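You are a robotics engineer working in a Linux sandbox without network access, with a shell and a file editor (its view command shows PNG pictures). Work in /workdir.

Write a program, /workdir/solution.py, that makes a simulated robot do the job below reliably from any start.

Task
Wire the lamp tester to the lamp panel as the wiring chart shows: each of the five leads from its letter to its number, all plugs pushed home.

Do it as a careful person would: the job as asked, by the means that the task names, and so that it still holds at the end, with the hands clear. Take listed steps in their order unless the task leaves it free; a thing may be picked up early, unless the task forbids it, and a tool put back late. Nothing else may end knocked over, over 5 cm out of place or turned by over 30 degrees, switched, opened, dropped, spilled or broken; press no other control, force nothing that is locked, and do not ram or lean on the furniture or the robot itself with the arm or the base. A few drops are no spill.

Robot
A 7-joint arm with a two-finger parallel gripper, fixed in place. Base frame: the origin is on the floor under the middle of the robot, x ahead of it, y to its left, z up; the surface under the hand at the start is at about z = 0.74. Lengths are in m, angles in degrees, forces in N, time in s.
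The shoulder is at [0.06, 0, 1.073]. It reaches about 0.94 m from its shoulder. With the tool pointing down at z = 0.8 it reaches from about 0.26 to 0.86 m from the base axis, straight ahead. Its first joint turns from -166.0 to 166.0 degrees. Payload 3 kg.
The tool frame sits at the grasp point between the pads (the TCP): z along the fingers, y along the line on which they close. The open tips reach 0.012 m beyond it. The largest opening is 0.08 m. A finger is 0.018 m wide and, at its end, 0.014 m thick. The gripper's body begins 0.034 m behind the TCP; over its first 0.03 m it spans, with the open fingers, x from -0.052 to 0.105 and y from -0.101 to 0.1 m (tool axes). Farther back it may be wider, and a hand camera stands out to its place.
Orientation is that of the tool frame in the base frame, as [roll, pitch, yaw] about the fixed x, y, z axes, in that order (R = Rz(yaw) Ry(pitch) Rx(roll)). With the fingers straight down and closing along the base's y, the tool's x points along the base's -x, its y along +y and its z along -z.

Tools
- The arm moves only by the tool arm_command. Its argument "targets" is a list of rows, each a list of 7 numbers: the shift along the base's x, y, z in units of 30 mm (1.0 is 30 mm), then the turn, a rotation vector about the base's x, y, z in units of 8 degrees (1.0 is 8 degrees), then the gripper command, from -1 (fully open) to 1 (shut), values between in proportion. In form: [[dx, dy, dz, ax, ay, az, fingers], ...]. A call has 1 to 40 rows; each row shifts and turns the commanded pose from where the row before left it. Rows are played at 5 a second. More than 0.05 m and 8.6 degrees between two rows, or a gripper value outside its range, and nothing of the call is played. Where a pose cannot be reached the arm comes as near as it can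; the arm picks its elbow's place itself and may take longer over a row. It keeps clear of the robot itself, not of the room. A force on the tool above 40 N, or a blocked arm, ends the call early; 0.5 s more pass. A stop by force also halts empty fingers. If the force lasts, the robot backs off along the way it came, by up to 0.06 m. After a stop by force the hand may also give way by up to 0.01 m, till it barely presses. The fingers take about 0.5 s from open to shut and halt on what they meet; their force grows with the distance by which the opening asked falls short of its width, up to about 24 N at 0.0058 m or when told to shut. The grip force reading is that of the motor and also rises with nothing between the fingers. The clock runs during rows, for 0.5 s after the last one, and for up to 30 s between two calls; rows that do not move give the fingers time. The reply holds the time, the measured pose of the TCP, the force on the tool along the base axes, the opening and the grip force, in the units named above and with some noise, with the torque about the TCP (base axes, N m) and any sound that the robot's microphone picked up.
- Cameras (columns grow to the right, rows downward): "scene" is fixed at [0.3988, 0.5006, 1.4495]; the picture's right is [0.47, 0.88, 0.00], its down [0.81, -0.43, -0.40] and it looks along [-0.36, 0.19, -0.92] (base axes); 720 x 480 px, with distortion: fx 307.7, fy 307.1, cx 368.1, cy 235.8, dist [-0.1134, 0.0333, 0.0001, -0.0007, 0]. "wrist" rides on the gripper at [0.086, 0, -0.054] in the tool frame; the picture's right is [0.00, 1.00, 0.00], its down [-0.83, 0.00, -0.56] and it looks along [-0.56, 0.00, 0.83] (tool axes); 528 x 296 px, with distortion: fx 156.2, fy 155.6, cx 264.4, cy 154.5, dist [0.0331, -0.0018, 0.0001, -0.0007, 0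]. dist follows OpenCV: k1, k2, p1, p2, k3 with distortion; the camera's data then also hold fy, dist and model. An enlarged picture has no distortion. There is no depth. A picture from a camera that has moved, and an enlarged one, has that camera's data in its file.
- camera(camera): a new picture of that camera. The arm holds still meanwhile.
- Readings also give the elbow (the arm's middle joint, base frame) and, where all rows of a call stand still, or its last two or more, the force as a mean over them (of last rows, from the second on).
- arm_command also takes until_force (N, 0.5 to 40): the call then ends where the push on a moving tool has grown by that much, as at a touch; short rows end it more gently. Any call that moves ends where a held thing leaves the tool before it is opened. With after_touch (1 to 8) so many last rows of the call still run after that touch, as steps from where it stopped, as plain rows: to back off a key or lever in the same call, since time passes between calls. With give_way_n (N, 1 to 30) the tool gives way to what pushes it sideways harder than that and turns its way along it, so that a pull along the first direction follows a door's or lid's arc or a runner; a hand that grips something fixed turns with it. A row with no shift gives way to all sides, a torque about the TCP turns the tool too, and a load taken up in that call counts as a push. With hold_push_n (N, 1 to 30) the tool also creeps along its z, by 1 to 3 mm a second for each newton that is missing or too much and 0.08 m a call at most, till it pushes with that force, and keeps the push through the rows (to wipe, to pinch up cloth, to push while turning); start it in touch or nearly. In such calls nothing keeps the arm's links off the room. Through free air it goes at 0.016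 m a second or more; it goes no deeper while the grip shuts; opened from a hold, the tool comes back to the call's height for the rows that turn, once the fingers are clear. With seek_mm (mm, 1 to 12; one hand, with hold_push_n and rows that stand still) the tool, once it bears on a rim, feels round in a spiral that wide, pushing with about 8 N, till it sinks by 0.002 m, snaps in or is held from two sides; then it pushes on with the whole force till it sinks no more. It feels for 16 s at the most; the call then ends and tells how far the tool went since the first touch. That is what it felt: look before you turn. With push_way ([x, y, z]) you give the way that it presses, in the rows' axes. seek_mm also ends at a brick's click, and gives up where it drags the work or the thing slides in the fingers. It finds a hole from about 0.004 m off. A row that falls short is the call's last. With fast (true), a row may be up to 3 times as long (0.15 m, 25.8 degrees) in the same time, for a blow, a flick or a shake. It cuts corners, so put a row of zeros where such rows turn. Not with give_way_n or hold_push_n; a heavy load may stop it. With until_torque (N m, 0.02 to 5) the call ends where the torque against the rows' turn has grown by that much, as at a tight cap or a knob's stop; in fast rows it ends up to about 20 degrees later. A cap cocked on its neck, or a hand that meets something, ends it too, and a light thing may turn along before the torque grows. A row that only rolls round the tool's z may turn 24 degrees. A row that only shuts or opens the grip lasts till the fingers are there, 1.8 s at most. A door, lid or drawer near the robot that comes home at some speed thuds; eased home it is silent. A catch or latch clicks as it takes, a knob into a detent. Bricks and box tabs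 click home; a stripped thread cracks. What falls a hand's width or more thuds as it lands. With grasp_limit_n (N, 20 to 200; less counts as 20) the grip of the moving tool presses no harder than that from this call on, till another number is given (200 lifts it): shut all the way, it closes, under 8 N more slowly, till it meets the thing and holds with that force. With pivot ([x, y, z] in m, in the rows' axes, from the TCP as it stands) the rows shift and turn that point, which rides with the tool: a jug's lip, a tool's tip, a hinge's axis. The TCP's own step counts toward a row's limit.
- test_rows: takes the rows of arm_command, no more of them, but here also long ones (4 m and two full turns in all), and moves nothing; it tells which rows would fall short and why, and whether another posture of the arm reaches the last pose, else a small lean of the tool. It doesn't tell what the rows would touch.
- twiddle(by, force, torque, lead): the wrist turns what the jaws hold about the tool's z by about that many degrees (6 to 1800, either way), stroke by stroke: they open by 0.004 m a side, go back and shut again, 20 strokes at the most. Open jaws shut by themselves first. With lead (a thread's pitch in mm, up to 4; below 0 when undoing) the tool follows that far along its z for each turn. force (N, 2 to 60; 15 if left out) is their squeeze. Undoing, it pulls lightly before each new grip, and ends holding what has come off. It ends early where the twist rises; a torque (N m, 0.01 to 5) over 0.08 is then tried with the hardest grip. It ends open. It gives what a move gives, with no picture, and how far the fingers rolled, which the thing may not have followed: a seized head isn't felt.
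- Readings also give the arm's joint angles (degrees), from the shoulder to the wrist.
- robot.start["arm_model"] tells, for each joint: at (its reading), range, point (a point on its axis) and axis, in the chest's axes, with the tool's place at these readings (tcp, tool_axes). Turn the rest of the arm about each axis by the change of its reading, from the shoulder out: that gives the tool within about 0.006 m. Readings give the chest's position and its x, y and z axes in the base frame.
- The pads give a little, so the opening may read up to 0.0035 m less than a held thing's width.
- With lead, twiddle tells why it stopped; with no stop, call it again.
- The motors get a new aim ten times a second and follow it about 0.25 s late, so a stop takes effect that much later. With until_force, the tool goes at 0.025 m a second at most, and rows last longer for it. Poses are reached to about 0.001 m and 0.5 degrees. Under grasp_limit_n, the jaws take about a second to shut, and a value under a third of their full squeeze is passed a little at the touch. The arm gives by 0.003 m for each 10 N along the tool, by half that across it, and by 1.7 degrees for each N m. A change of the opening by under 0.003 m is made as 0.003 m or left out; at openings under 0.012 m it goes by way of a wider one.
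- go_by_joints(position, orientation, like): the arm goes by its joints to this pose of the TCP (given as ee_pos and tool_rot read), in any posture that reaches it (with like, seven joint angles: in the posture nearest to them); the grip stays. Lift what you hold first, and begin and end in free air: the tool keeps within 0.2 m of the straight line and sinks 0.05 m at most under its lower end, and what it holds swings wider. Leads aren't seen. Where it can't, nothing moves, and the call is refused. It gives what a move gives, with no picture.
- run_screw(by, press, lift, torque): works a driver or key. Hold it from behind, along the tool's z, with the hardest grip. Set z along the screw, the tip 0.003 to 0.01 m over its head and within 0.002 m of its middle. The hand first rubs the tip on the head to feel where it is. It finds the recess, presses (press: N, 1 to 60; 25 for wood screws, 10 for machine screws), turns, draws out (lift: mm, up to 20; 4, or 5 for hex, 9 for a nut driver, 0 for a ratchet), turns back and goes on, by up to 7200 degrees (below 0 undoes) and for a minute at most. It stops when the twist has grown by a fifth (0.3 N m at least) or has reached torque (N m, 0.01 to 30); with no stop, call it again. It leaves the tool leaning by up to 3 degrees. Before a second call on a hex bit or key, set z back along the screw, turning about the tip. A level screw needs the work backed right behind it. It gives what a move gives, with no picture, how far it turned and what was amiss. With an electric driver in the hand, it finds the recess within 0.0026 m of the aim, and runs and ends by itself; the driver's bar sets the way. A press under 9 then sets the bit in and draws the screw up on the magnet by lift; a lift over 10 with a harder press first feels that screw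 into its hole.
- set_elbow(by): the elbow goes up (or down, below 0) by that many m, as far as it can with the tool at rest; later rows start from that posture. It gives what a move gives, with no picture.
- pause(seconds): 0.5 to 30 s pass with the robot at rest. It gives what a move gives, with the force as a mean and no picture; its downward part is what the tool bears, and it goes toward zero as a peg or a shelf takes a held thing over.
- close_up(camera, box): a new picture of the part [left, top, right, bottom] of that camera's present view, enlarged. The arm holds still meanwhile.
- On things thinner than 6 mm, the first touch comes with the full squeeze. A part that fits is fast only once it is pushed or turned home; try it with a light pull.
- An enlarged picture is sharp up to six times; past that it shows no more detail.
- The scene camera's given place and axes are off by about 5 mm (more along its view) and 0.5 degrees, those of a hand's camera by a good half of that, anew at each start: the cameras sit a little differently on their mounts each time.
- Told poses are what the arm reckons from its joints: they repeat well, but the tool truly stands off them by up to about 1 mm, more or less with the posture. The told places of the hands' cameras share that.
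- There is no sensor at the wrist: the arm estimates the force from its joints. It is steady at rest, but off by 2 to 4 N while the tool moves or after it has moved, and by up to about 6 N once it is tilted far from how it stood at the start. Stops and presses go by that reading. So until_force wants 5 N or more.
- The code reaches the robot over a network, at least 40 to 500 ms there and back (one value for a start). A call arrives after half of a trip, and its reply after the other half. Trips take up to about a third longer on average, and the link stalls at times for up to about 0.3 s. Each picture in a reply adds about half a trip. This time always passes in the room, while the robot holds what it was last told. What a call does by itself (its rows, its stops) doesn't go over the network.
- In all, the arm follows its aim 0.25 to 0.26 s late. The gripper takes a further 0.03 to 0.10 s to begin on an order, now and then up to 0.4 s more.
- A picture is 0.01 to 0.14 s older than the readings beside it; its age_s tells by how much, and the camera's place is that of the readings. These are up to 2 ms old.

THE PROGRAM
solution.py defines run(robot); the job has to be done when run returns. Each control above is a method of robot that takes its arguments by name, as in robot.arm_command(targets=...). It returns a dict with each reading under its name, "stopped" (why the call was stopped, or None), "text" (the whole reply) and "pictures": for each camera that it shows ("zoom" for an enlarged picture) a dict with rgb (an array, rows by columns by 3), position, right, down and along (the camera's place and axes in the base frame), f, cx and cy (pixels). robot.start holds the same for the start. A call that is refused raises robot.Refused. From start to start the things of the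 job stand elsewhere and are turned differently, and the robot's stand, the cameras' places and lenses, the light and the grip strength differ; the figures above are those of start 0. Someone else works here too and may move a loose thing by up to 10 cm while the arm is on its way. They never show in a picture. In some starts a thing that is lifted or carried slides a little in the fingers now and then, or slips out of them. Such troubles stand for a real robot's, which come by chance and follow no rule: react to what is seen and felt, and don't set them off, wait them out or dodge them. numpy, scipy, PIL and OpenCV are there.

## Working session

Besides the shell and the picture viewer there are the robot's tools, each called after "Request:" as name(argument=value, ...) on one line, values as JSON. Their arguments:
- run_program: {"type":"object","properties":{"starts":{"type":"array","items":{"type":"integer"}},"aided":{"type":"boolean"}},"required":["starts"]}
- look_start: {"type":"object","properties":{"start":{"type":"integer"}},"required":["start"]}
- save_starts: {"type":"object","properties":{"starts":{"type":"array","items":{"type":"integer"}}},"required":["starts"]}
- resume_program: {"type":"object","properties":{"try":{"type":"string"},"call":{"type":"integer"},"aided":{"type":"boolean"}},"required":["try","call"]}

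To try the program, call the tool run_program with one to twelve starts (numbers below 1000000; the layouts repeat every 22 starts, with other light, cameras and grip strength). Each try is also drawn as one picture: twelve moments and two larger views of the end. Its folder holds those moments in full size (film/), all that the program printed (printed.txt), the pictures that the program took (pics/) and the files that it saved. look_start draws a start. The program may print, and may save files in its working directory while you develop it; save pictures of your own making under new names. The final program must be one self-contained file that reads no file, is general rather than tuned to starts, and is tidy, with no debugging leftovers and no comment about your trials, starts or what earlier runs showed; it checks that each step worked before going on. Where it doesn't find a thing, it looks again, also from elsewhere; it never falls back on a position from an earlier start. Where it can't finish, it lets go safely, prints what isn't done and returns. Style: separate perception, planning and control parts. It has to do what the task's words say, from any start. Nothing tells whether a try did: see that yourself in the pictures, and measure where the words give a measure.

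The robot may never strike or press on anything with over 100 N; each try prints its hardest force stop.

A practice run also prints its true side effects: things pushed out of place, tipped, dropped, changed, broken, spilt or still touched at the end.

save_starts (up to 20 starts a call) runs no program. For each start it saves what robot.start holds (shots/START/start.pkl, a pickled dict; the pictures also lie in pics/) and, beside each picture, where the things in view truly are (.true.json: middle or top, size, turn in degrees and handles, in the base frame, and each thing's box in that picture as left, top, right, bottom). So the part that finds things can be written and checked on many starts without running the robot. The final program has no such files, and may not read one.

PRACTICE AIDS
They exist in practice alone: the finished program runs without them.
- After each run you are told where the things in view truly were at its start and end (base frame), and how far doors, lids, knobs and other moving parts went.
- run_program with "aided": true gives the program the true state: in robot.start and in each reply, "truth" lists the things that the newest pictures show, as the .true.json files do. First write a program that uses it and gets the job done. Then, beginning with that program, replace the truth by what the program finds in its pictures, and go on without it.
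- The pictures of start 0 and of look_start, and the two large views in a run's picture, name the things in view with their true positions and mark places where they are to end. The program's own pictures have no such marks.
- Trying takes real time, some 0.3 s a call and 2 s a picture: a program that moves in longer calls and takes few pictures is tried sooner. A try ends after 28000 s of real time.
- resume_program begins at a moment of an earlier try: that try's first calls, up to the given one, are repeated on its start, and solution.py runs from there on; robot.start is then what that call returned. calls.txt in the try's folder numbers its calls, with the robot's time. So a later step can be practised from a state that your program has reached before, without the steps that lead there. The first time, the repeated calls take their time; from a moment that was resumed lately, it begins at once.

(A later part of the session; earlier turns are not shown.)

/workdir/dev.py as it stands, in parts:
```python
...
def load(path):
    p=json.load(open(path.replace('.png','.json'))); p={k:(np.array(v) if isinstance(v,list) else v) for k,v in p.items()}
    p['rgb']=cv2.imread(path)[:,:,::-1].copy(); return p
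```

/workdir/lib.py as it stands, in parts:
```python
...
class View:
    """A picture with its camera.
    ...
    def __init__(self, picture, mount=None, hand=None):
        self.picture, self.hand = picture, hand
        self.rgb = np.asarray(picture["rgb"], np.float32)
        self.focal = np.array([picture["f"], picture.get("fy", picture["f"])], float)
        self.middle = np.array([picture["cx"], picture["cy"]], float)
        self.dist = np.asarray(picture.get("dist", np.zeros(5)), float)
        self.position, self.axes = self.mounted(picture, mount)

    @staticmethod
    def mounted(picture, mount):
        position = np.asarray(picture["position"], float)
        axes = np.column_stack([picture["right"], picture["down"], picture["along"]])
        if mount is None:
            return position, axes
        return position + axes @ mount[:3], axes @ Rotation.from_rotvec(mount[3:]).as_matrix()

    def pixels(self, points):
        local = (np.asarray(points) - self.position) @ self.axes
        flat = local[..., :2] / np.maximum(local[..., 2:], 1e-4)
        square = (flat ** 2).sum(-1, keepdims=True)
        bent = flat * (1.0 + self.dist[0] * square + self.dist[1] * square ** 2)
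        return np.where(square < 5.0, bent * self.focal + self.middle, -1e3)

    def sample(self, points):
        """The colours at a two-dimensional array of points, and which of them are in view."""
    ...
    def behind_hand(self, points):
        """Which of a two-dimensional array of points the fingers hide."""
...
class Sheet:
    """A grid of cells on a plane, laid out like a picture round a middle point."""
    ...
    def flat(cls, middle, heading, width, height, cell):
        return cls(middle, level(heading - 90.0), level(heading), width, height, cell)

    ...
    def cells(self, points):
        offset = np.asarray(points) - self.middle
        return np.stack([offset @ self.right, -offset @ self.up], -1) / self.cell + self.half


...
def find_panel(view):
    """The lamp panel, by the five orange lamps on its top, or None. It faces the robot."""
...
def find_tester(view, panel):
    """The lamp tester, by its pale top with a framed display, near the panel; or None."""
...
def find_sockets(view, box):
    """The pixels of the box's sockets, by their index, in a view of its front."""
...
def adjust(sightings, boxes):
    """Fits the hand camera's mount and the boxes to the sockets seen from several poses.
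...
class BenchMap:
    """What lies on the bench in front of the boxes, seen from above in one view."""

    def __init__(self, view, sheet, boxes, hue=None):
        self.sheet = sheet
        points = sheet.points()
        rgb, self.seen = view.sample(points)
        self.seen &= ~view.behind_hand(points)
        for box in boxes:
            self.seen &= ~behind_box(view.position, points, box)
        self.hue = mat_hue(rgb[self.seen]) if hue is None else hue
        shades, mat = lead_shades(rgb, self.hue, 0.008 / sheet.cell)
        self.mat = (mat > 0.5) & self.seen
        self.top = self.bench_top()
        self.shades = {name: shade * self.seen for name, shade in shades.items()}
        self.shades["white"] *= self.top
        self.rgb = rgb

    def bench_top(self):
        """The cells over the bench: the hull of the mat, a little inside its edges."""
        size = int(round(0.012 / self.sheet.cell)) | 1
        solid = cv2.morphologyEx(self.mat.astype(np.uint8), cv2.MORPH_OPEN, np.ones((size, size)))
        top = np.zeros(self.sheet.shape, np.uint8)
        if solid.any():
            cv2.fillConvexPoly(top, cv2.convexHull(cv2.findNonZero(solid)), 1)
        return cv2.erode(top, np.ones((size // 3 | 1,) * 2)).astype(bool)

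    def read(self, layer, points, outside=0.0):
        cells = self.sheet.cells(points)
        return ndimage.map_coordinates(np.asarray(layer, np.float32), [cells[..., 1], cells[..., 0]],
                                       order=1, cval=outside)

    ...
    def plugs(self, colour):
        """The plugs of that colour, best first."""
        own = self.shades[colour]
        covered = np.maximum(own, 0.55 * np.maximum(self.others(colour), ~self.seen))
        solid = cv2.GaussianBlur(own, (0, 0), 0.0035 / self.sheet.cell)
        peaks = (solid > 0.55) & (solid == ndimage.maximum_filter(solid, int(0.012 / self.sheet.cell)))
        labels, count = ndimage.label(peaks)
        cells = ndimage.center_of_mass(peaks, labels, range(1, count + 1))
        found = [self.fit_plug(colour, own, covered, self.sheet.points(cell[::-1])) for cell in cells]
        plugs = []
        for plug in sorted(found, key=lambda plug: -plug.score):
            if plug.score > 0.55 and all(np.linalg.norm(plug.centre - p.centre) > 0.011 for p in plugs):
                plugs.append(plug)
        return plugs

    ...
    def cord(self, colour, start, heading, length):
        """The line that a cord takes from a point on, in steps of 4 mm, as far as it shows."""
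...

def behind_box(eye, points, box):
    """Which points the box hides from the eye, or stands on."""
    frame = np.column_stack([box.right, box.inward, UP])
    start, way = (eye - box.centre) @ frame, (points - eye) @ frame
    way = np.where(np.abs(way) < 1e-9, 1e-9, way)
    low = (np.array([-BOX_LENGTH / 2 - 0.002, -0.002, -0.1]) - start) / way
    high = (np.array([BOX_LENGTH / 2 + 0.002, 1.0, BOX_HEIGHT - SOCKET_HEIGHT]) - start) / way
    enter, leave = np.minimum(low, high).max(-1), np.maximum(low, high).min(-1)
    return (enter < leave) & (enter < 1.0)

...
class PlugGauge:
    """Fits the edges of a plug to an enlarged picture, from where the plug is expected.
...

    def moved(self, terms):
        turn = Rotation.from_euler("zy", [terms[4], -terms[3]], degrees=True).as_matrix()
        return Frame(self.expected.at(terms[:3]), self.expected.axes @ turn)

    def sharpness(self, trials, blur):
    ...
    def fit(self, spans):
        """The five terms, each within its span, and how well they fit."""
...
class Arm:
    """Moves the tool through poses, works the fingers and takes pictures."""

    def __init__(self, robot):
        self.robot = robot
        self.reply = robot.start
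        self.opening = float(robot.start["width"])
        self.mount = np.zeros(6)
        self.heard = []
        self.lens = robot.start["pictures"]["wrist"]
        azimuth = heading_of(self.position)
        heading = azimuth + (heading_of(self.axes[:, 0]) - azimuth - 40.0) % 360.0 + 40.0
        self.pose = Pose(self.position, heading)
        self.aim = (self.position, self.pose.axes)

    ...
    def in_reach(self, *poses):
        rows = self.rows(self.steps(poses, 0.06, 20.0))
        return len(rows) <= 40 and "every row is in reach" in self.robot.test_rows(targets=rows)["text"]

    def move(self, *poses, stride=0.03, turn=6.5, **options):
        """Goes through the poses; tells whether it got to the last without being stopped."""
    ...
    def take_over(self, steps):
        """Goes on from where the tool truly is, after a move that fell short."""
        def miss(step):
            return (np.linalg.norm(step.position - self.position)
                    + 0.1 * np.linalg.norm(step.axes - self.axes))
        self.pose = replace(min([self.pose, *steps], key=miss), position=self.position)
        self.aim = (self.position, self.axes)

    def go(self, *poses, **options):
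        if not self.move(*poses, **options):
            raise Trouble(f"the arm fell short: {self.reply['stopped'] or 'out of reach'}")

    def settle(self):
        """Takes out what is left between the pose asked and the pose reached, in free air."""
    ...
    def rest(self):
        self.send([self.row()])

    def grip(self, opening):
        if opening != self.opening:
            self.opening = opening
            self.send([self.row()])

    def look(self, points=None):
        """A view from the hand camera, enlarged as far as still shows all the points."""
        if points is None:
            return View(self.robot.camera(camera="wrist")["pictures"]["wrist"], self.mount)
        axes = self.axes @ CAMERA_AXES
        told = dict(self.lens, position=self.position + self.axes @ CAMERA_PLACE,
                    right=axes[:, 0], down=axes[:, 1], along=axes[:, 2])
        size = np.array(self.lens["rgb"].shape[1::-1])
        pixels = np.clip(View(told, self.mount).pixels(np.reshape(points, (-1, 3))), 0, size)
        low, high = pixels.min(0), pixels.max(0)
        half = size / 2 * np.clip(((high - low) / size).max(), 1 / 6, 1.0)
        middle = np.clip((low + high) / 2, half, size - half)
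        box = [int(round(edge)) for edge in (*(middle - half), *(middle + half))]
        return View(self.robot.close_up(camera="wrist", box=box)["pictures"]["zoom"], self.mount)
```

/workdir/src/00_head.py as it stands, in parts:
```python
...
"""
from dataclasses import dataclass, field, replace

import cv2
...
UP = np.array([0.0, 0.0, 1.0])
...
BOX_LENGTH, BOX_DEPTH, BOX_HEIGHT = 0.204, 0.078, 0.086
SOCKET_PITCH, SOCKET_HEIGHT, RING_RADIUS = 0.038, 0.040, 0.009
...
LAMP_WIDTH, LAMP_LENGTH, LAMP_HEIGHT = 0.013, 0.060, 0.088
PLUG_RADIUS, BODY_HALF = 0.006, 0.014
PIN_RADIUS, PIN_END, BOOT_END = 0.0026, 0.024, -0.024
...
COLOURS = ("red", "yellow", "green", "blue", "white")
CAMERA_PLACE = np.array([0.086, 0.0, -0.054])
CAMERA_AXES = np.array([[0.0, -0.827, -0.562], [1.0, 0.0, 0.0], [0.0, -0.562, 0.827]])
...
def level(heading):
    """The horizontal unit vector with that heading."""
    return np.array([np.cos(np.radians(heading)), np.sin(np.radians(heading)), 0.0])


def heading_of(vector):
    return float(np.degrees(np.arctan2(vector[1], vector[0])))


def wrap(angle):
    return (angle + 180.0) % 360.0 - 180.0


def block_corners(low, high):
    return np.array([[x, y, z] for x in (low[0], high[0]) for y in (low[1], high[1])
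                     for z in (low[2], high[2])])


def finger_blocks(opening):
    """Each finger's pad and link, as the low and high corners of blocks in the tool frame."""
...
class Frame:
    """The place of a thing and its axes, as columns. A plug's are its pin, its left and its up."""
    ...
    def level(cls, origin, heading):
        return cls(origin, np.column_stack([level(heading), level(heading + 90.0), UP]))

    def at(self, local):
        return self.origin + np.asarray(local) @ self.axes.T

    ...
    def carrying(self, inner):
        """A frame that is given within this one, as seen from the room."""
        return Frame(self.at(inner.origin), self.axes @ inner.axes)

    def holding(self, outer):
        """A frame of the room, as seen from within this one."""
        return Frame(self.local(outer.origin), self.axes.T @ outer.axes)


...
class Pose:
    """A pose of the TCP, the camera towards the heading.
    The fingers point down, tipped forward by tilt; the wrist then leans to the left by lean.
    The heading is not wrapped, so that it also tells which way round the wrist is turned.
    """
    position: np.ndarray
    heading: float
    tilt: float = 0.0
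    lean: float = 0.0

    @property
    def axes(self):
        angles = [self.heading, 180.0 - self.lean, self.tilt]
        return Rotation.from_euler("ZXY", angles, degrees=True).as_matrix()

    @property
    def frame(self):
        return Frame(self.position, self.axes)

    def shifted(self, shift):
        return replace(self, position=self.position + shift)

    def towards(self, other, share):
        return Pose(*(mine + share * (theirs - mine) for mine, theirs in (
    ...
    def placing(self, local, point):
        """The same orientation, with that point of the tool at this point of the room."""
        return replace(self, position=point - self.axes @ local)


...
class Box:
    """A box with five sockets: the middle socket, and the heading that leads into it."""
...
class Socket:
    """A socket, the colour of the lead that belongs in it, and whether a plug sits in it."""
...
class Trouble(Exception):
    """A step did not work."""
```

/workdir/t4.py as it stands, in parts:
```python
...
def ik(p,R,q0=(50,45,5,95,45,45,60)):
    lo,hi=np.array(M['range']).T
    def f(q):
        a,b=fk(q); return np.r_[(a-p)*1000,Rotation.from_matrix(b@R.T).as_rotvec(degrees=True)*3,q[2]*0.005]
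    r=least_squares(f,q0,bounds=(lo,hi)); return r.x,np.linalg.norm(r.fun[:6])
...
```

```bash
cd /workdir && cat > src/50_plan.py <<'EOF'
# ======================================================================================
# Planning
# ======================================================================================

HAND_BLOCKS = [((-0.022, -0.103, -0.060), (0.022, 0.103, -0.034)),
               ((-0.031, -0.103, -0.110), (0.031, 0.103, -0.060)),
               ((-0.053, -0.025, -0.081), (-0.022, 0.025, -0.045)),
               ((0.022, -0.018, -0.091), (0.111, 0.018, -0.051))]
TRAVEL_HEIGHT, CARRY_HEIGHT = 0.108, 0.072
LOW_TIPS, HIGH_TIPS, CORD_TIPS = 0.0012, 0.0044, 0.0006
CLEAN = 0.6


@cache
def hand_points(opening):
    """Points all over the outside of the hand, in the tool frame."""
    points = []
    for low, high in finger_blocks(opening) + HAND_BLOCKS:
        spans = [np.linspace(a, b, int((b - a) / 0.006) + 2) for a, b in zip(low, high)]
        grid = np.reshape(np.meshgrid(*spans), (3, -1)).T
        points.append(grid[((grid == low) | (grid == high)).any(1)])
    return np.vstack(points)


def pad_drop(tilt):
    """How far the pads' lowest corner lies below the TCP."""
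    return 0.012 * np.cos(np.radians(tilt)) + 0.009 * np.sin(np.radians(tilt))


def pad_span(tilt, height):
    """From where to where, ahead of the TCP, the pads reach within that height of their tips."""
    sine, cosine = np.sin(np.radians(tilt)), np.cos(np.radians(tilt))
    corner = 0.012 * sine - 0.009 * cosine
    return corner - height * sine / cosine, corner + min(height * cosine / max(sine, 1e-6), 0.018 * cosine)


class Room:
    """The bench, the boxes and their sockets: what the hand must clear and where it can go."""

    def __init__(self, boxes, sockets, shoulder):
        self.boxes, self.sockets, self.shoulder = boxes, sockets, shoulder
        self.heading = boxes[0].heading + wrap(boxes[1].heading - boxes[0].heading) / 2
        self.front = Frame.level((boxes[0].centre + boxes[1].centre) / 2 - UP * SOCKET_HEIGHT, self.heading)
        self.bench = self.front.origin[2]

    def spot(self, right, out, height=0.0):
        """A point to the right of the boxes' middle, out from their fronts and above the bench."""
        return self.front.at([-out, -right, height])

    def right(self, point):
        return -self.front.local(point)[..., 1]

    def out(self, point):
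        return -self.front.local(point)[..., 0]

    def raised(self, pose, height):
        return pose.shifted(UP * (self.bench + height - pose.position[2]))

    def unwound(self, heading, point):
        """That heading as the wrist must turn to it over the point."""
        least = heading_of(point - self.shoulder) + 40.0
        return least + (heading - least) % 360.0

    def reaches(self, pose):
        """Whether the arm is long enough for the pose and its wrist turns that far."""
        tool = pose.axes[:, 2]
        flange = pose.position - 0.21 * tool - self.shoulder
        along = flange @ tool
        stretch = np.hypot(along, np.linalg.norm(flange - along * tool) - 0.088)
        return stretch < 0.713 and 44.0 < pose.heading - heading_of(pose.position) < 375.0

    def clearance(self, pose, opening, but=None):
        """How far the hand stays from the boxes and from the plugs in them."""
        points = pose.frame.at(hand_points(round(opening, 3)))
        gaps = []
        for box in self.boxes:
            local = Frame.level(box.centre, box.heading).local(points)
            beyond = np.column_stack([-local[:, 0], np.abs(local[:, 1]) - BOX_LENGTH / 2,
                                      local[:, 2] - (LAMP_HEIGHT - SOCKET_HEIGHT)])
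            gaps.append(beyond.max(1).min())
        for socket in self.sockets:
            if socket.filled and socket is not but:
                local = socket.mouth.local(points)
                local[:, 0] -= np.clip(local[:, 0], -2 * BODY_HALF - 0.004, 0.0)
                gaps.append(np.linalg.norm(local, axis=1).min() - PLUG_RADIUS + 0.002)
        return min(gaps)

    def free(self, pose, opening):
        return self.reaches(pose) and self.clearance(pose, opening) > 0.004

    def plugging(self, socket, held):
        """The pose that holds a plug home in the socket, leaning no more than the reach asks for."""
        pitch = np.degrees(np.arctan2(held.axes[2, 0], held.axes[0, 0]))
        for lean in (0.0, 4.0, -4.0, 8.0, -8.0, 12.0, -12.0, 16.0, -16.0):
            heading = self.unwound(socket.heading, socket.mouth.origin)
            pose = Pose(UP, heading, pitch, lean).placing(held.origin, socket.plug().origin)
            if self.reaches(pose.shifted(socket.mouth.axes @ [0.016, 0.0, 0.0])):
                return pose
        return None

    def partner(self, socket):
        return next(other for other in self.sockets if other.colour == socket.colour and other is not socket)


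@dataclass
class Grasp:
    """A way to take hold of a lead at or near one of its plugs."""
    plug: Plug
    pose: Pose
    opening: float
    cost: float
    on_cord: bool = False

    @property
    def held(self):
        """Where the plug will be in the tool frame, once the pads have lined it up."""
        heading = self.plug.heading
        centre = self.plug.centre
        if not self.on_cord:
            heading += (self.pose.heading - heading + 90.0) % 180.0 - 90.0
            ahead = (centre - self.pose.position) @ level(self.plug.heading)
            centre = self.pose.position + ahead * level(heading) + UP * (centre - self.pose.position)[2]
        return self.pose.frame.holding(Frame.level(centre, heading))


class Grasps:
    """The ways to take one plug, rated by what lies round it."""

    def __init__(self, room, bench, plug):
        self.room, self.bench, self.plug = room, bench, plug
        self.cord = bench.cord(plug.colour, plug.at(BOOT_END), plug.heading + 180.0, 0.12)
        own = bench.stroke(plug.at(np.array([-0.010, 0.020])), 0.018) | bench.stroke(
            np.vstack([plug.at(-0.010), self.cord[:2]]), 0.012) | bench.stroke(self.cord, 0.008)
        pin = bench.stroke(plug.at(np.array([0.017, 0.023])), 0.008)
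        leads = np.maximum(bench.shades[plug.colour] * ~own, bench.others(plug.colour) * ~pin)
        bulky = bench.opened((leads > 0.5) | (bench.foreign & ~own), 0.008)
        hanging = np.zeros_like(leads)
        for socket in room.sockets:
            if socket.filled:
                near = np.linalg.norm(bench.points - socket.mouth.origin, axis=-1) < 0.13
                hanging = np.maximum(hanging, bench.shades[socket.colour] * near * leads)
        self.layers = np.dstack([leads, hanging, bulky]).astype(np.float32)

    def clutter(self, point, heading, tilt, opening, tips):
        """What would get under or between the pads: 0 for nothing, about 1 for each cord."""
        outer = opening / 2 + 0.016
        ahead, aside = np.meshgrid(np.arange(-0.016, 0.0181, 0.001), np.arange(-outer, outer, 0.001))
        points = Frame.level(point, heading).at(np.dstack([ahead, aside, 0.0 * ahead]))
        leads, hanging, bulky = cv2.split(cv2.remap(
            self.layers, self.bench.sheet.cells(points).astype(np.float32), None, cv2.INTER_LINEAR))
        low, tall = [(ahead > back - 0.0015) & (ahead < front + 0.0015)
                     for back, front in (pad_span(tilt, 0.003), pad_span(tilt, 0.012))]
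        areas = np.array([leads[low].sum() / 20.0, leads[tall & (np.abs(aside) < 0.005)].sum() / 14.0,
                          hanging[tall].sum() / 25.0, bulky[tall].sum() / 20.0])
        return float((np.minimum(areas, 1.0) + 0.1 * areas) @ [1.0 if tips < 0.004 else 0.15, 1.0, 0.8, 3.0])

    def grasp(self, point, heading, tilt, opening, tips, cost, on_cord=False):
        position = np.array([*point[:2], self.room.bench + tips + pad_drop(tilt)])
        pose = Pose(position, self.room.unwound(heading, point), tilt)
        return Grasp(self.plug, pose, opening, cost + self.clutter(point, heading, tilt, opening, tips), on_cord)

    def on_body(self, offset, skew, tilt, tips, cost):
        slant = np.radians(abs((skew + 90.0) % 180.0 - 90.0))
        opening = 2 * (PLUG_RADIUS / np.cos(slant) + 0.014 * np.tan(slant) + 0.004)
        cost += 0.4 * slant + 0.2 * (tips > LOW_TIPS)
        return self.grasp(self.plug.at(offset), self.plug.heading + skew, tilt, opening, tips, cost)

    def for_plugging(self, socket):
        """Grasps from which the plug can go straight into the socket, best first."""
        room = self.room
        grasps = [self.on_body(offset, skew, tilt, tips, 12.0 * abs(offset + 0.006) + 0.006 * abs(tilt - 29.0))
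                  for offset in (-0.0035, -0.006, -0.0085, -0.011) for skew in range(-36, 37, 12)
                  for tilt in (22.0, 29.0, 38.0) for tips in (LOW_TIPS, HIGH_TIPS)]
        for grasp in sorted(grasps, key=lambda grasp: grasp.cost):
            if room.free(grasp.pose, grasp.opening):
                end = room.plugging(socket, grasp.held)
                if end is not None and abs(end.heading - grasp.pose.heading) < 130.0:
                    yield grasp

    def for_moving(self):
        """Grasps by which the plug can be laid elsewhere, best first."""
        grasps = [self.on_body(offset, skew + flip, tilt, tips, 10.0 * abs(offset) + 0.003 * tilt)
                  for offset in (-0.011, -0.006, 0.0, 0.006, 0.011) for skew in (-20, 0, 20)
                  for flip in (0, 180) for tilt in (0.0, 25.0) for tips in (LOW_TIPS, HIGH_TIPS)]
        for n in range(2, len(self.cord) - 2, 2):
            heading = heading_of(self.cord[n - 2] - self.cord[n + 2])
            grasps += [self.grasp(self.cord[n], heading + flip, tilt, 0.014, CORD_TIPS,
                                  0.3 + 0.015 * n + 0.003 * tilt, on_cord=True)
                       for flip in (0, 180) for tilt in (0.0, 25.0)]
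        for grasp in sorted(grasps, key=lambda grasp: grasp.cost):
            turn = wrap(self.room.heading - self.plug.heading)
            turned = replace(grasp.pose, heading=grasp.pose.heading + 0.6 * turn)
            if self.room.free(grasp.pose, grasp.opening) and self.room.reaches(self.room.raised(turned, 0.05)):
                yield grasp


def laying_pose(room, bench, grasp, socket, other_end):
    """The pose that lays the held plug on a clear spot from which it can be plugged in."""
    plug = grasp.plug
    taken = (bench.others(plug.colour) > 0.5) | bench.foreign | ~bench.top | ~bench.seen
    if other_end is not None:
        taken |= bench.stroke(other_end.at([[-0.05, 0.0, 0.0], [PIN_END, 0.0, 0.0]]), 0.012)
    space = cv2.distanceTransform((~bench.opened(taken, 0.002)).astype(np.uint8), cv2.DIST_L2, 5) * bench.sheet.cell
    centres = np.array([room.spot(right, out, PLUG_RADIUS) for right in np.arange(-0.19, 0.26, 0.01)
                        for out in np.arange(0.07, 0.23, 0.01)])
    options = []
    for heading in room.heading + np.array([-20.0, 0.0, 20.0]):
        gaps = np.min([bench.read(space, centres + ahead * level(heading)) for ahead in (-0.02, 0.0, 0.02)], 0)
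        costs = (60.0 * np.maximum(0.032 - gaps, 0.0) + 1.5 * np.linalg.norm(centres - plug.centre, axis=1)
                 + 0.002 * abs(wrap(heading - plug.heading)) + 0.003 * abs(heading - room.heading))
        if other_end is not None:
            apart = np.linalg.norm(centres - other_end.origin, axis=1)
            costs += 2.0 * np.maximum(apart - 0.15, 0.0) + 100.0 * (apart > 0.33)
        options += [(cost, centre, heading) for cost, centre in zip(costs, centres)]
    held = grasp.held
    for _, centre, heading in sorted(options, key=lambda option: option[0]):
        turn = wrap(heading - heading_of(grasp.pose.axes @ held.axes[:, 0]))
        pose = replace(grasp.pose, heading=grasp.pose.heading + turn).placing(held.origin, centre)
        pose = replace(pose, position=np.array([*pose.position[:2], grasp.pose.position[2] + 0.001]))
        again = Pose(centre + UP * 0.01, room.unwound(heading, centre), 29.0)
        if room.free(pose, grasp.opening) and room.free(again, 0.02):
            return pose
    raise Trouble(f"there is no clear spot for the {plug.colour} plug")


@dataclass
class Job:
    """One plug, the socket that it is to go into, and where the lead's other plug is."""
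    plug: Plug
    socket: Socket
    other_end: Frame | None
    cost: float


def choose_job(room, bench, setbacks):
    """The plug to take next: one that is easy to take, on a lead that is begun if possible."""
    jobs = []
    for colour in COLOURS:
        sockets = [socket for socket in room.sockets if socket.colour == colour and not socket.filled]
        plugs = bench.plugs(colour)[:len(sockets)]
        for plug in plugs:
            grasps = Grasps(room, bench, plug)
            others = [Frame.level(other.centre, other.heading) for other in plugs if other is not plug]
            for socket in sockets:
                direct = next(grasps.for_plugging(socket), None)
                cost = min(direct.cost if direct else np.inf, 1.5) + 0.4 * setbacks[colour]
                other_end = others[0] if others else None
                partner = room.partner(socket)
                if partner.filled:
                    other_end = partner.plug()
                else:
                    cost += 0.5 + np.linalg.norm(plug.centre - socket.mouth.origin)
                    if others:
                        order = [room.right(end) - room.right(others[0].origin)
                                 for end in (plug.centre, socket.mouth.origin)]
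                        order.append(room.right(socket.mouth.origin) - room.right(partner.mouth.origin))
                        cost += 0.3 * np.count_nonzero(np.diff(np.sign(order)))
                jobs.append(Job(plug, socket, other_end, cost))
    return min(jobs, key=lambda job: job.cost, default=None)


EOF
cat > src/70_work.py <<'EOF'
def box_points(middle, *halves):
    """The corners of a region round a middle point, given by its half edges."""
    points = np.array([middle])
    for half in halves:
        points = np.vstack([points + half, points - half])
    return points


def camera_at(point, heading, tilt, lean=0.0):
    return Pose(point, heading, tilt, lean).placing(CAMERA_PLACE, point)


class Setup:
    """Finds the boxes, measures their sockets and reads the chart."""

    SOCKET_VIEWS = [(0, 0.0, 0.16, 0.12, 0, 62, 0), (0, 0.05, 0.11, 0.15, 25, 40, 0),
                    (0, 0.0, 0.085, 0.12, 0, 30, 0), (1, -0.03, 0.16, 0.12, 0, 62, 0),
                    (1, -0.07, 0.12, 0.15, -15, 40, 15), (1, -0.02, 0.085, 0.12, 0, 30, 0)]

    def __init__(self, arm):
        self.arm = arm

    def room(self):
        boxes, fronts = self.measure(self.find_boxes())
        chart = self.chart(boxes, fronts)
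        sockets = [Socket(f"socket {index + 1} of the {name}", Frame.level(box.socket(index), box.heading), colour)
                   for colour, indices in chart.items()
                   for name, box, index in zip(("tester", "panel"), boxes, indices)]
        return Room(boxes, sockets, self.arm.shoulder)

    def panel_guesses(self):
        """Where the panel may be, by the first pictures and then by looks round the bench."""
        guesses = [find_panel(View(picture)) for picture in self.arm.robot.start["pictures"].values()]
        yield max(guesses, key=lambda guess: guess[1])
        for azimuth in (55.0, 25.0, 80.0, -5.0):
            self.arm.go(Pose(0.48 * level(azimuth) + 1.08 * UP, azimuth + 90.0, 25.0))
            yield find_panel(self.arm.look())

    def find_boxes(self):
        for panel, score in self.panel_guesses():
            if score < 0.6:
                continue
            for out, height in ((0.12, 0.36), (0.06, 0.32)):
                middle = panel.centre - 0.11 * panel.right
                self.arm.go(camera_at(middle - out * panel.inward + height * UP, panel.heading, 45.0))
                view = self.arm.look(box_points(middle + 0.05 * UP + 0.04 * panel.inward,
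                                                0.36 * panel.right, 0.12 * panel.inward))
                panel = find_panel(view)[0] or panel
                tester = find_tester(view, panel)[0]
                if tester is not None:
                    return [tester, panel]
        raise Trouble("the tester and the panel were not found")

    def measure(self, boxes):
        """Looks at the sockets from several sides, which also tells how the camera sits."""
        arm = self.arm
        for nudge in (0.0, 0.015, -0.015):
            sightings, fronts, misfit = [], {}, np.inf
            for number, right, out, up, turn, tilt, lean in self.SOCKET_VIEWS:
                box = boxes[number]
                eye = box.centre + (right + nudge) * box.right - out * box.inward + up * UP
                arm.go(camera_at(eye, box.heading + turn, tilt, lean))
                arm.rest()
                view = arm.look(box_points(box.centre + 0.012 * UP, 0.105 * box.right, 0.035 * UP))
                pixels = find_sockets(view, box)
                if len(pixels) >= 3:
                    sightings.append((view.picture, number, pixels))
                    fronts.setdefault(number, view.picture)
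                    arm.mount, boxes, misfit = adjust(sightings, boxes)
            if len(sightings) >= 5 and misfit < 0.8:
                return boxes, [View(fronts[number], arm.mount) for number in range(2)]
        raise Trouble("the sockets could not be measured")

    def chart(self, boxes, fronts):
        """For each colour, the indices of its sockets on the tester and on the panel."""
        labels = [socket_labels(view, box) for view, box in zip(fronts, boxes)]
        box, middle = boxes[0], (boxes[0].centre + boxes[1].centre) / 2
        for right, out, height in ((0.0, 0.08, 0.26), (-0.06, 0.04, 0.30), (0.06, 0.12, 0.22)):
            self.arm.go(camera_at(middle + right * box.right - out * box.inward + height * UP, box.heading, 80.0))
            view = self.arm.look(box_points(middle + 0.3 * box.inward + 0.1 * UP, 0.24 * box.right,
                                            0.11 * UP + 0.05 * box.inward))
            chart = read_chart(view, labels)
            if chart is not None:
                return chart
        raise Trouble("the wiring chart could not be read")


class Wiring:
    """Takes the plugs one by one and pushes them home."""

    def __init__(self, arm, room):
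        self.arm, self.room = arm, room
        self.hue = None
        self.setbacks = Counter()
        self.moves = Counter()

    def run(self):
        for _ in range(45):
            try:
                if all(socket.filled for socket in self.room.sockets):
                    if self.inspect():
                        return
                else:
                    self.do_next()
            except Trouble as trouble:
                print(f"Trying again: {trouble}.")
                self.let_go()
        raise Trouble("too many steps went wrong")

    # ---- looking

    def travel(self, *poses):
        """Goes to the poses by way of a height that clears the boxes."""
        room = self.room
        above = [room.raised(pose, max(TRAVEL_HEIGHT, pose.position[2] - room.bench))
                 for pose in (self.arm.pose, poses[0])]
        self.arm.go(*above, *poses)

    def survey(self, right=0.02, out=0.15):
        room = self.room
        self.arm.grip(0.02)
        self.travel(camera_at(room.spot(right, out, 0.30), room.heading, 20.0))
        middle = room.spot(right, out, PLUG_RADIUS + 0.001)
        view = self.arm.look(box_points(middle, 0.29 * level(room.heading + 90.0), 0.16 * level(room.heading)))
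        bench = BenchMap(view, Sheet.flat(middle, room.heading, 0.62, 0.34, 0.001), room)
        self.hue = bench.hue
        return bench

    def close_look(self, plug, heading):
        """The bench round a plug, seen from right above it, and that plug as it lies now."""
        room = self.room
        pose = room.raised(camera_at(plug.centre, heading, 29.0), TRAVEL_HEIGHT)
        while not room.reaches(pose) and pose.lean < 25.0:
            pose = room.raised(camera_at(plug.centre, heading, 29.0, pose.lean + 5.0), TRAVEL_HEIGHT)
        self.travel(pose)
        middle = plug.at(-0.015)
        view = self.arm.look(box_points(middle, 0.07 * level(heading), 0.1 * level(heading + 90.0)))
        bench = BenchMap(view, Sheet.flat(middle, heading, 0.22, 0.18, 0.0005), room, self.hue)
        near = [other for other in bench.plugs(plug.colour) if np.linalg.norm(other.centre - plug.centre) < 0.02]
        if not near:
            raise Trouble(f"the {plug.colour} plug is no longer where it was")
        return bench, near[0]

    def gauge(self, expected, spans):
        """Measures a plug from near by: how it differs from what is expected, and its colour."""
        corners = expected.at(block_corners((-0.034, -0.012, -0.006), (0.034, 0.012, 0.006)))
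        gauge = PlugGauge(self.arm.look(corners), expected)
        terms, score = gauge.fit(spans)
        return terms, gauge.colour(gauge.moved(terms)) if score > 0.3 else None

    # ---- one plug

    def do_next(self):
        bench = self.survey()
        job = choose_job(self.room, bench, self.setbacks)
        if job is None:
            raise Trouble("no loose plug is in view")
        colour = job.plug.colour
        self.setbacks[colour] += 1
        room = self.room
        turn = np.clip(wrap(job.plug.heading - room.heading), -20.0, 45.0)
        near, plug = self.close_look(job.plug, room.heading + turn)
        grasps = Grasps(room, near, plug)
        direct = self.first_in_reach(grasps.for_plugging(job.socket))
        if direct is None or direct.cost > CLEAN:
            other = self.first_in_reach(grasps.for_moving())
            if other is not None and (direct is None or other.cost + 0.3 * self.moves[colour] < direct.cost):
                self.moves[colour] += 1
                self.move_plug(other, laying_pose(room, bench, other, job.socket, job.other_end))
                self.setbacks[colour] -= 1
                return
        if direct is None:
            raise Trouble(f"there is no way to take the {colour} plug")
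        self.plug_in(direct, job.socket)
        self.setbacks[colour] = 0

    def first_in_reach(self, grasps):
        for grasp in islice(grasps, 12):
            if self.arm.in_reach(self.room.raised(grasp.pose, TRAVEL_HEIGHT), grasp.pose):
                return grasp
        return None

    def take(self, grasp):
        """Closes the fingers on the lead; tells where the plug then is in the tool frame."""
        arm = self.arm
        arm.grip(grasp.opening)
        self.travel(grasp.pose.shifted(0.02 * UP))
        arm.settle()
        if not arm.move(grasp.pose, stride=0.004, until_force=8.0) and arm.position[2] > grasp.pose.position[2] + 0.002:
            raise Trouble(f"the fingers met something above the {grasp.plug.colour} plug")
        arm.grip(0.0)
        self.check_hold(grasp)

    def check_hold(self, grasp):
        least, most = (0.0012, 0.0085) if grasp.on_cord else (0.0098, 0.0132)
        if not least < self.arm.width < most:
            raise Trouble(f"the {grasp.plug.colour} lead is not held properly")

    def carry(self, grasp, *poses):
        moved = self.arm.move(*poses, stride=0.015, turn=5.0)
        self.check_hold(grasp)
        if not moved:
            raise Trouble(f"the {grasp.plug.colour} lead could not be carried")

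    def lift(self, grasp, height):
        """The poses that draw the plug back from under what lies ahead of it, and raise it."""
        room = self.room
        back = -level(grasp.plug.heading)
        start = grasp.pose.shifted(0.004 * UP)
        drawn = start.shifted(0.015 * back + 0.006 * UP)
        if not room.free(drawn, 0.012):
            drawn = start
        drawn = drawn.shifted(level(room.heading) * min(room.out(drawn.position) - 0.075, 0.0))
        return start, drawn, room.raised(drawn, height)

    def move_plug(self, grasp, pose):
        room = self.room
        self.take(grasp)
        height = grasp.pose.position[2] - room.bench + 0.025
        self.carry(grasp, *self.lift(grasp, height), room.raised(pose, height), pose.shifted(0.008 * UP))
        self.arm.move(pose, stride=0.004, until_force=8.0)
        self.arm.grip(grasp.opening)

    def plug_in(self, grasp, socket):
        arm, room = self.arm, self.room
        self.take(grasp)
        held = grasp.held
        held = replace(held, origin=held.origin + arm.axes.T @ UP * (grasp.pose.position[2] - arm.position[2]))
        inward = level(socket.heading)
        above = room.plugging(socket, held).shifted(-0.05 * inward + (CARRY_HEIGHT - SOCKET_HEIGHT) * UP)
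        self.carry(grasp, *self.lift(grasp, above.position[2] - room.bench), above)
        for _ in range(3):
            held = self.measure_held(held, grasp.plug.colour)
            if self.push_in(socket, held):
                break
            self.carry(grasp, arm.pose.shifted(-0.03 * inward), above)
        else:
            raise Trouble(f"the plug does not go into {socket.name}")
        socket.filled = True
        self.release()
        self.see_home(socket)

    def measure_held(self, held, colour):
        expected = self.arm.frame.carrying(held)
        terms, seen = self.gauge(expected, (0.009, 0.0015, 0.006, 16.0, 2.0))
        if seen != colour:
            raise Trouble(f"what the fingers hold is not a {colour} plug")
        return held.carrying(PlugGauge.change(terms * [1, 0, 0, 0, 0]))

    def push_in(self, socket, held):
        """Brings the pin before the socket and pushes; tells whether it snapped home."""
        arm = self.arm
        home, inward = self.room.plugging(socket, held), level(socket.heading)
        before = home.shifted(-0.017 * inward)
        arm.go(self.room.raised(before, arm.pose.position[2] - self.room.bench), before, stride=0.012)
        arm.settle()
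        arm.heard.clear()
        arm.move(home.shifted(0.016 * inward), stride=0.0012, until_force=26.0)
        arm.take_over([home])
        return any("snap" in sound for sound in arm.heard)

    def release(self):
        self.arm.grip(0.02)
        self.arm.go(self.arm.pose.shifted(0.02 * UP - 0.004 * level(self.room.heading)), stride=0.01)

    def gap(self, socket):
        """How far the plug in a socket stands short of home; None where there is none."""
        room = self.room
        eye = socket.mouth.at([-0.03, 0.0, 0.15])
        lean = next((lean for lean in (0.0, 8.0, 16.0) if room.reaches(camera_at(eye, room.heading, 29.0, lean))), 24.0)
        self.travel(camera_at(eye, room.heading, 29.0, lean))
        terms, seen = self.gauge(socket.plug(0.004), (0.007, 0.002, 0.0, 0.0, 0.0))
        return 0.004 - terms[0] if seen == socket.colour else None

    def see_home(self, socket):
        gap = self.gap(socket)
        if gap is None:
            socket.filled = False
            raise Trouble(f"no plug sits in {socket.name}")

    def inspect(self):
        return True

    def let_go(self):
        self.arm.grip(0.022)
        self.arm.move(self.room.raised(self.arm.pose, max(TRAVEL_HEIGHT, self.arm.position[2] - self.room.bench)))


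def run(robot):
    arm = Arm(robot)
    room = Setup(arm).room()
    wiring = Wiring(arm, room)
    try:
        wiring.run()
    except Trouble as trouble:
        print(f"Not done: {trouble}.")
    wiring.survey()
EOF
python3 - <<'EOF'
def sub(path,old,new):
    s=open(path).read(); assert old in s,(path,old); open(path,'w').write(s.replace(old,new))
sub('src/00_head.py','from dataclasses import dataclass, field, replace\n','from collections import Counter\nfrom dataclasses import dataclass, replace\nfrom functools import cache\nfrom itertools import islice\n')
sub('src/45_plugs.py','''    def moved(self, terms):
        turn = Rotation.from_euler("zy", [terms[4], -terms[3]], degrees=True).as_matrix()
        return Frame(self.expected.at(terms[:3]), self.expected.axes @ turn)
''','''    @staticmethod
    def change(terms):
        return Frame(terms[:3], Rotation.from_euler("zy", [terms[4], -terms[3]], degrees=True).as_matrix())

    def moved(self, terms):
        return self.expected.carrying(self.change(terms))
''')
sub('src/60_arm.py','''        self.lens =''','''        self.shoulder = np.add(robot.start["chest position"], robot.start["arm_model"]["point"][1])
        self.lens =''')
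sub('src/60_arm.py','''    @property
    def width(self):''','''    @property
    def frame(self):
        return Frame(self.position, self.axes)

    @property
    def width(self):''')
sub('src/60_arm.py','''        return View(self.robot.close_up(camera="wrist", box=box)["pictures"]["zoom"], self.mount)
''','''        self.reply = self.robot.close_up(camera="wrist", box=box)
        return View(self.reply["pictures"]["zoom"], self.mount, (self.frame, self.width))

''')
sub('src/40_leads.py','''    def __init__(self, view, sheet, boxes, hue=None):
        self.sheet = sheet
        points = sheet.points()
        rgb, self.seen = view.sample(points)
        self.seen &= ~view.behind_hand(points)
        for box in boxes:
            self.seen &= ~behind_box(view.position, points, box)
''','''    def __init__(self, view, sheet, room, hue=None):
        self.sheet = sheet
        self.points = points = sheet.points()
        rgb, self.seen = view.sample(points)
        self.seen &= ~view.behind_hand(points)
        for box in room.boxes:
            self.seen &= ~hidden(view.position, points, Frame.level(box.centre, box.heading),
                                 (-0.002, -BOX_LENGTH / 2 - 0.002, -0.1),
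                                 (1.0, BOX_LENGTH / 2 + 0.002, BOX_HEIGHT - SOCKET_HEIGHT))
        for socket in room.sockets:
            if socket.filled:
                self.seen &= ~hidden(view.position, points, socket.mouth,
                                     (-0.036, -0.008, -0.006), (0.0, 0.008, 0.006))
''')
sub('src/40_leads.py','''        self.rgb = rgb

    def bench_top(self):
        """The cells over the bench: the hull of the mat, a little inside its edges."""
        size = int(round(0.012 / self.sheet.cell)) | 1
        solid = cv2.morphologyEx(self.mat.astype(np.uint8), cv2.MORPH_OPEN, np.ones((size, size)))
        top = np.zeros(self.sheet.shape, np.uint8)
        if solid.any():
            cv2.fillConvexPoly(top, cv2.convexHull(cv2.findNonZero(solid)), 1)
        return cv2.erode(top, np.ones((size // 3 | 1,) * 2)).astype(bool)
''','''        plain = np.max(list(self.shades.values()), axis=0) < 0.5
        self.foreign = self.opened(self.top & self.seen & ~self.mat & plain & (rgb.max(-1) > 50), 0.005)
        self.rgb = rgb

    def disc(self, width):
        return cv2.getStructuringElement(cv2.MORPH_ELLIPSE, (int(round(width / self.sheet.cell)) | 1,) * 2)

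    def opened(self, mask, width):
        """The parts of a mask that are at least that wide."""
        return cv2.morphologyEx(mask.astype(np.uint8), cv2.MORPH_OPEN, self.disc(width)) > 0

    def stroke(self, points, width):
        """The cells along a line of that width through the points."""
        mask = np.zeros(self.sheet.shape, np.uint8)
        cv2.polylines(mask, [np.round(self.sheet.cells(points)).astype(np.int32)], False, 1,
                      int(round(width / self.sheet.cell)))
        return mask > 0

    def bench_top(self):
        """The cells over the bench: the hull of the mat, a little inside its edges."""
        solid = self.opened(self.mat, 0.012).astype(np.uint8)
        top = np.zeros(self.sheet.shape, np.uint8)
        if solid.any():
            cv2.fillConvexPoly(top, cv2.convexHull(cv2.findNonZero(solid)), 1)
        return cv2.erode(top, self.disc(0.004)) > 0
''')
sub('src/40_leads.py','if plug.score > 0.55 and','if plug.score > 0.6 and')
s=open('src/40_leads.py').read(); a=s.index('def behind_box')
s=s[:a]+'''def hidden(eye, points, frame, low, high):
    """Which points a block, given by its corners in a frame, hides from the eye or stands on."""
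    start = frame.local(eye)
    way = frame.local(points) - start
    way = np.where(np.abs(way) < 1e-9, 1e-9, way)
    first, second = (low - start) / way, (high - start) / way
    enter, leave = np.minimum(first, second).max(-1), np.maximum(first, second).min(-1)
    return (enter < leave) & (enter < 1.0)


'''
open('src/40_leads.py','w').write(s.lstrip('\n'))
EOF
cat > src/30_chart.py <<'EOF'
def socket_labels(view, box):
    return None


def read_chart(view, labels):
    return dict(red=(0, 1), yellow=(1, 0), green=(2, 3), blue=(3, 4), white=(4, 2))


EOF
cat > hook.py <<'EOF'


# ---------------- development logging ----------------
import pickle as _pk, time as _time, builtins as _b
np.set_printoptions(suppress=True,precision=1,linewidth=200)
_D={'gauge':[],'maps':[],'misc':[]}; _S={}
def _log(*a):
    arm=_S.get('arm'); n=_S.get('n',0)
    with open('log.txt','a') as f: _b.print(f"[{n} {arm.reply['clock'] if arm else 0:.0f}s]",*a,file=f)
def print(*a):
    _log('PRINT',*a); _b.print(*a)
def _wrap(owner,name,after=None,before=None):
    f=owner[name] if isinstance(owner,dict) else getattr(owner,name)
    def g(*a,**k):
        if before: before(*a,**k)
        r=f(*a,**k)
        if after: after(r,*a,**k)
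        return r
    if isinstance(owner,dict): owner[name]=g
    else: setattr(owner,name,g)
class _R:
    def __init__(s,r): s._r=r
    def __getattr__(s,k):
        v=getattr(s._r,k)
        if k in('start','Refused'): return v
        def g(**kw):
            _S['n']=_S.get('n',0)+1; r=v(**kw)
            if r.get('truth'): _S['truth']=r['truth']
            if k=='arm_command' and (r['stopped'] or r.get('heard') or 'out of reach' in r['text']):
                _log('   cmd',{a:b for a,b in kw.items() if a!='targets'},'stop:',(r['stopped'] or '')[:70],'heard:',r.get('heard'),'REACH' if 'out of reach' in r['text'] else '','F',r['ft_force'],'w',r['width'])
            return r
        return g
def _sd(p):
    r=_S['room']; return f"({r.right(p)*1000+113:.0f},{r.out(p)*1000:.0f})"
def _pl(p): return f"{p.colour}{_sd(p.centre)}h{wrap(p.heading-135):.0f}s{p.score:.2f}"
def _true(colour,centre):
    T=[t for t in _S.get('truth',[]) if t['name']==colour+' plug']
    return min(T,key=lambda t:np.linalg.norm(t['centre']-centre)) if T else None
def _gr(g): return f"{'CORD' if g.on_cord else 'body'} cost {g.cost:.2f} skew {wrap(g.pose.heading-g.plug.heading):.0f} tilt {g.pose.tilt:.0f} off {(g.pose.position-g.plug.centre)@level(g.plug.heading)*1000:.1f} tips {(g.pose.position[2]-pad_drop(g.pose.tilt)-_S['room'].bench)*1000:.1f}"
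def _map(m,plugs,tag):
    im=np.clip(m.rgb,0,255).astype(np.uint8).copy()
    for p in plugs:
        c=m.sheet.cells(p.at(np.array([-.014,.014,.024,.014,-.014]),np.array([-.006,-.006,0,.006,.006])))
        cv2.polylines(im,[np.round(c*16).astype(np.int32)],True,(255,0,255),1,cv2.LINE_AA,4)
    cv2.imwrite(f"{tag}{_S['n']:03d}.png",im[:,:,::-1])
_wrap(Arm,'__init__',lambda r,s,*a:_S.update(arm=s))
_wrap(Room,'__init__',lambda r,s,*a:(_S.update(room=s),_D.update(boxes=[(b.centre,b.heading) for b in s.boxes],mount=_S['arm'].mount),_log('boxes',[(b.centre*1000,round(b.heading,2)) for b in s.boxes],_S['arm'].mount*1000)))
_wrap(globals(),'read_chart',lambda r,v,l:(_D['misc'].append(('chart',v.picture)),_log('chart',r)))
_wrap(globals(),'socket_labels',lambda r,v,b:_D['misc'].append(('front',v.picture)))
_wrap(BenchMap,'__init__',lambda r,s,v,sh,room,*a:_D['maps'].append((_S['n'],v.picture,(v.hand[0].origin,v.hand[0].axes,v.hand[1]),(sh.middle,sh.right,sh.up,sh.half,sh.cell),[k.filled for k in room.sockets],s.hue,_S.get('truth'))))
def _job(r,room,bench,*a):
    P=[p for c in COLOURS for p in bench.plugs(c)]; _map(bench,P,'s')
    _log('SURVEY',' '.join(map(_pl,P)))
    if r: _log('JOB',_pl(r.plug),r.socket.name,round(r.cost,2))
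_wrap(globals(),'choose_job',_job)
def _close(r,s,plug,*a):
    _map(r[0],[r[1]],'c'); t=_true(plug.colour,r[1].centre)
    _log(' close',_pl(r[1]),t and (Frame.level(r[1].centre,r[1].heading).local(t['centre'])*1000,round((t['yaw']-r[1].heading)%180-90),t['tilt']))
_wrap(Wiring,'close_look',_close)
_wrap(Wiring,'first_in_reach',lambda r,*a:_log(' grasp',r and _gr(r)))
_wrap(Wiring,'take',lambda r,s,g:_log(' took w',s.arm.width,'off',(s.arm.position-g.pose.position)*1000,'F',s.arm.force))
_wrap(Wiring,'move_plug',before=lambda s,g,p:_log(' MOVE to',_sd(p.position),round(p.heading-g.pose.heading)))
def _fit(r,s,spans):
    pl=s.moved(r[0]); c=s.colour(pl); t=_true(c,pl.origin)
    _D['gauge'].append((_S['n'],s.view.picture,s.expected.origin,s.expected.axes,spans,r,t))
    _log(' gauge',r[0]*[1e3,1e3,1e3,1,1],round(r[1],2),c,'truth',t and (s.expected.local(t['centre'])*1000,round((t['yaw']-135)%180-90),t['tilt']))
_wrap(PlugGauge,'fit',_fit)
def _push(r,s,sock,held):
    _log(' push',r,'lean',s.arm.pose.lean,'plug-home',sock.plug().local(s.arm.frame.at(held.origin))*1000,'w',s.arm.width,'F',s.arm.force)
_wrap(Wiring,'push_in',_push)
_run=run
def run(robot):
    t=_time.time()
    try: _run(_R(robot))
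    finally:
        _pk.dump(_D,open('D.pkl','wb')); _log('END real',round(_time.time()-t))
        if 'room' in _S: _b.print('filled',sum(k.filled for k in _S['room'].sockets),'calls',_S['n'],'real',round(_time.time()-t))
EOF
cat > mk.sh <<'EOF'
cat src/*.py > lib.py
cat lib.py hook.py > solution.py
EOF
sh mk.sh; cat > t8.py <<'EOF'
from lib import *
import pickle,time
for i in (1,7,8,9,16,6):
    D=pickle.load(open(f'runs/009_start{i}/D.pkl','rb')); p=D['survey'][0]
    boxes=[Box(*b) for b in D['boxes2']]
    R=np.column_stack([p['right'],p['down'],p['along']])@CAMERA_AXES.T
    v=View(p,D['mount'],(Frame(p['position']-R@CAMERA_PLACE,R),0.02))
    sockets=[Socket(n+str(k+1),Frame.level(b.socket(k),b.heading),c) for c,ix in read_chart(0,0).items() for n,b,k in zip('TP',boxes,ix)]
    room=Room(boxes,sockets,np.array([.06,0,1.073]))
    t=time.time(); m=BenchMap(v,Sheet.flat(room.spot(.02,.15,.007),room.heading,0.62,0.34,0.001),room)
    j=choose_job(room,m,Counter()); print(i,j.plug.colour,j.socket.name,round(j.cost,2),round(time.time()-t,1))
    s=''
    for c in COLOURS:
        for q in m.plugs(c):
            G=Grasps(room,m,q); g=next(G.for_plugging([k for k in sockets if k.colour==c][1]),None); h=next(G.for_moving(),None)
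            s+=f" {c[0]}{room.right(q.centre)*1000+113:.0f}:{g and round(g.cost,2)}/{h and round(h.cost,2)}{'c' if h and h.on_cord else ''}"
    print(s)
EOF
python3 t8.py
```

```text
1 white P3 0.59 1.8
 r25:0.0/0.0 r68:0.38/0.4 y292:0.0/0.48c y331:None/0.73c g-45:0.0/0.08 g-88:0.0/0.0 b168:None/0.0 b210:None/0.0 w147:0.0/0.18 w106:0.14/0.4c
7 red T1 0.61 1.4
 r35:0.0/0.14 r-6:0.02/0.08 y304:0.16/0.05 y341:0.36/0.86c g-53:0.0/0.0 g-97:0.0/0.0 b197:0.0/0.0 b154:0.0/0.0 w20:0.38/0.41 w-24:0.36/0.38
8 blue P5 0.66 1.6
 r-17:0.41/0.46 r31:0.42/0.47 y276:0.05/0.08 y317:0.24/0.27 g-37:0.0/0.0 g-76:0.0/0.0 b186:0.0/0.0 b228:0.0/0.0 w55:0.0/0.0 w12:0.0/0.0
9 blue T4 0.6 1.6
 r136:0.39/0.44 r87:0.43/0.51 y255:0.0/0.02 y294:0.0/0.0 g-45:0.0/0.0 g-90:0.0/0.0 b125:0.0/0.14 b168:0.0/0.08 w51:0.0/0.08 w8:0.0/0.06
16 red P2 0.59 1.8
 r141:0.0/0.02 r99:0.0/0.0 y205:0.0/0.0 y250:0.0/0.08 g-40:0.38/0.19 g-84:0.0/0.0 b224:None/0.51 b176:None/0.45 w44:0.0/0.0 w5:0.0/0.08
6 red P2 0.59 1.3
 r117:0.0/0.14 r71:5.3/0.6c y281:0.0/0.08 y322:0.0/0.0 g-35:0.0/0.0 g-79:0.0/0.0 b184:0.0/0.18 b225:0.0/0.08 w56:4.02/0.39c w13:0.0/0.08
```

```bash
cd /workdir && sed -i 's/^if __name__.*/if 0:/' t4.py && cat > t9.py <<'EOF'
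from t4 import *
b=Box(np.array([.462,.6813,.78]),135.)
sh=np.array([.06,0,1.073])
def st(pose):
    tool = pose.axes[:, 2]; flange = pose.position - 0.21 * tool - sh; along = flange @ tool
    return np.hypot(along, np.linalg.norm(flange - along * tool) - 0.088)
for tilt in (22,29,38):
  for lean in (0,4,8,12,16,20):
    held=Pose(np.zeros(3),0,tilt).frame.holding(Frame.level(np.array([.006,0,-.0098]),0))
    P=Pose(UP,135,tilt,lean).placing(held.origin,b.socket(4)+b.inward*0.002)
    q,e=ik(P.position,P.axes); print(tilt,lean,round(st(P),4),q.round(),round(e,1))
EOF
python3 t9.py
```

```text
22 0 0.7675 [48. 85. 22. 27.  0. 59. 95.] 33.7
22 4 0.7546 [49. 85. 22. 27.  0. 57. 94.] 25.5
22 8 0.7425 [49. 85. 21. 27.  0. 55. 92.] 17.5
22 12 0.7311 [49. 86. 21. 27.  0. 52. 91.] 9.6
22 16 0.7206 [49. 86. 21. 27.  0. 50. 89.] 2.0
22 20 0.711 [56. 78.  0. 41. 28. 41. 79.] 0.0
29 0 0.766 [45. 86. 29. 27.  0. 59. 92.] 32.7
29 4 0.7539 [46. 86. 29. 27.  0. 57. 90.] 25.0
29 8 0.7424 [46. 87. 29. 27.  0. 55. 88.] 17.4
29 12 0.7316 [46. 87. 29. 27.  0. 53. 86.] 10.0
29 16 0.7216 [46. 88. 29. 27.  0. 50. 84.] 2.7
29 20 0.7124 [55. 79.  0. 39. 38. 44. 71.] 0.0
38 0 0.7658 [42. 88. 38. 27.  0. 59. 89.] 32.6
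38 4 0.7548 [42. 89. 38. 27.  0. 57. 86.] 25.6
38 8 0.7444 [42. 89. 38. 27.  0. 55. 83.] 18.7
38 12 0.7345 [42. 90. 39. 27.  0. 53. 81.] 12.0
38 16 0.7253 [42. 90. 39. 27.  0. 51. 78.] 5.5
38 20 0.7169 [53. 86.  0. 27. 47. 52. 66.] 0.0
```

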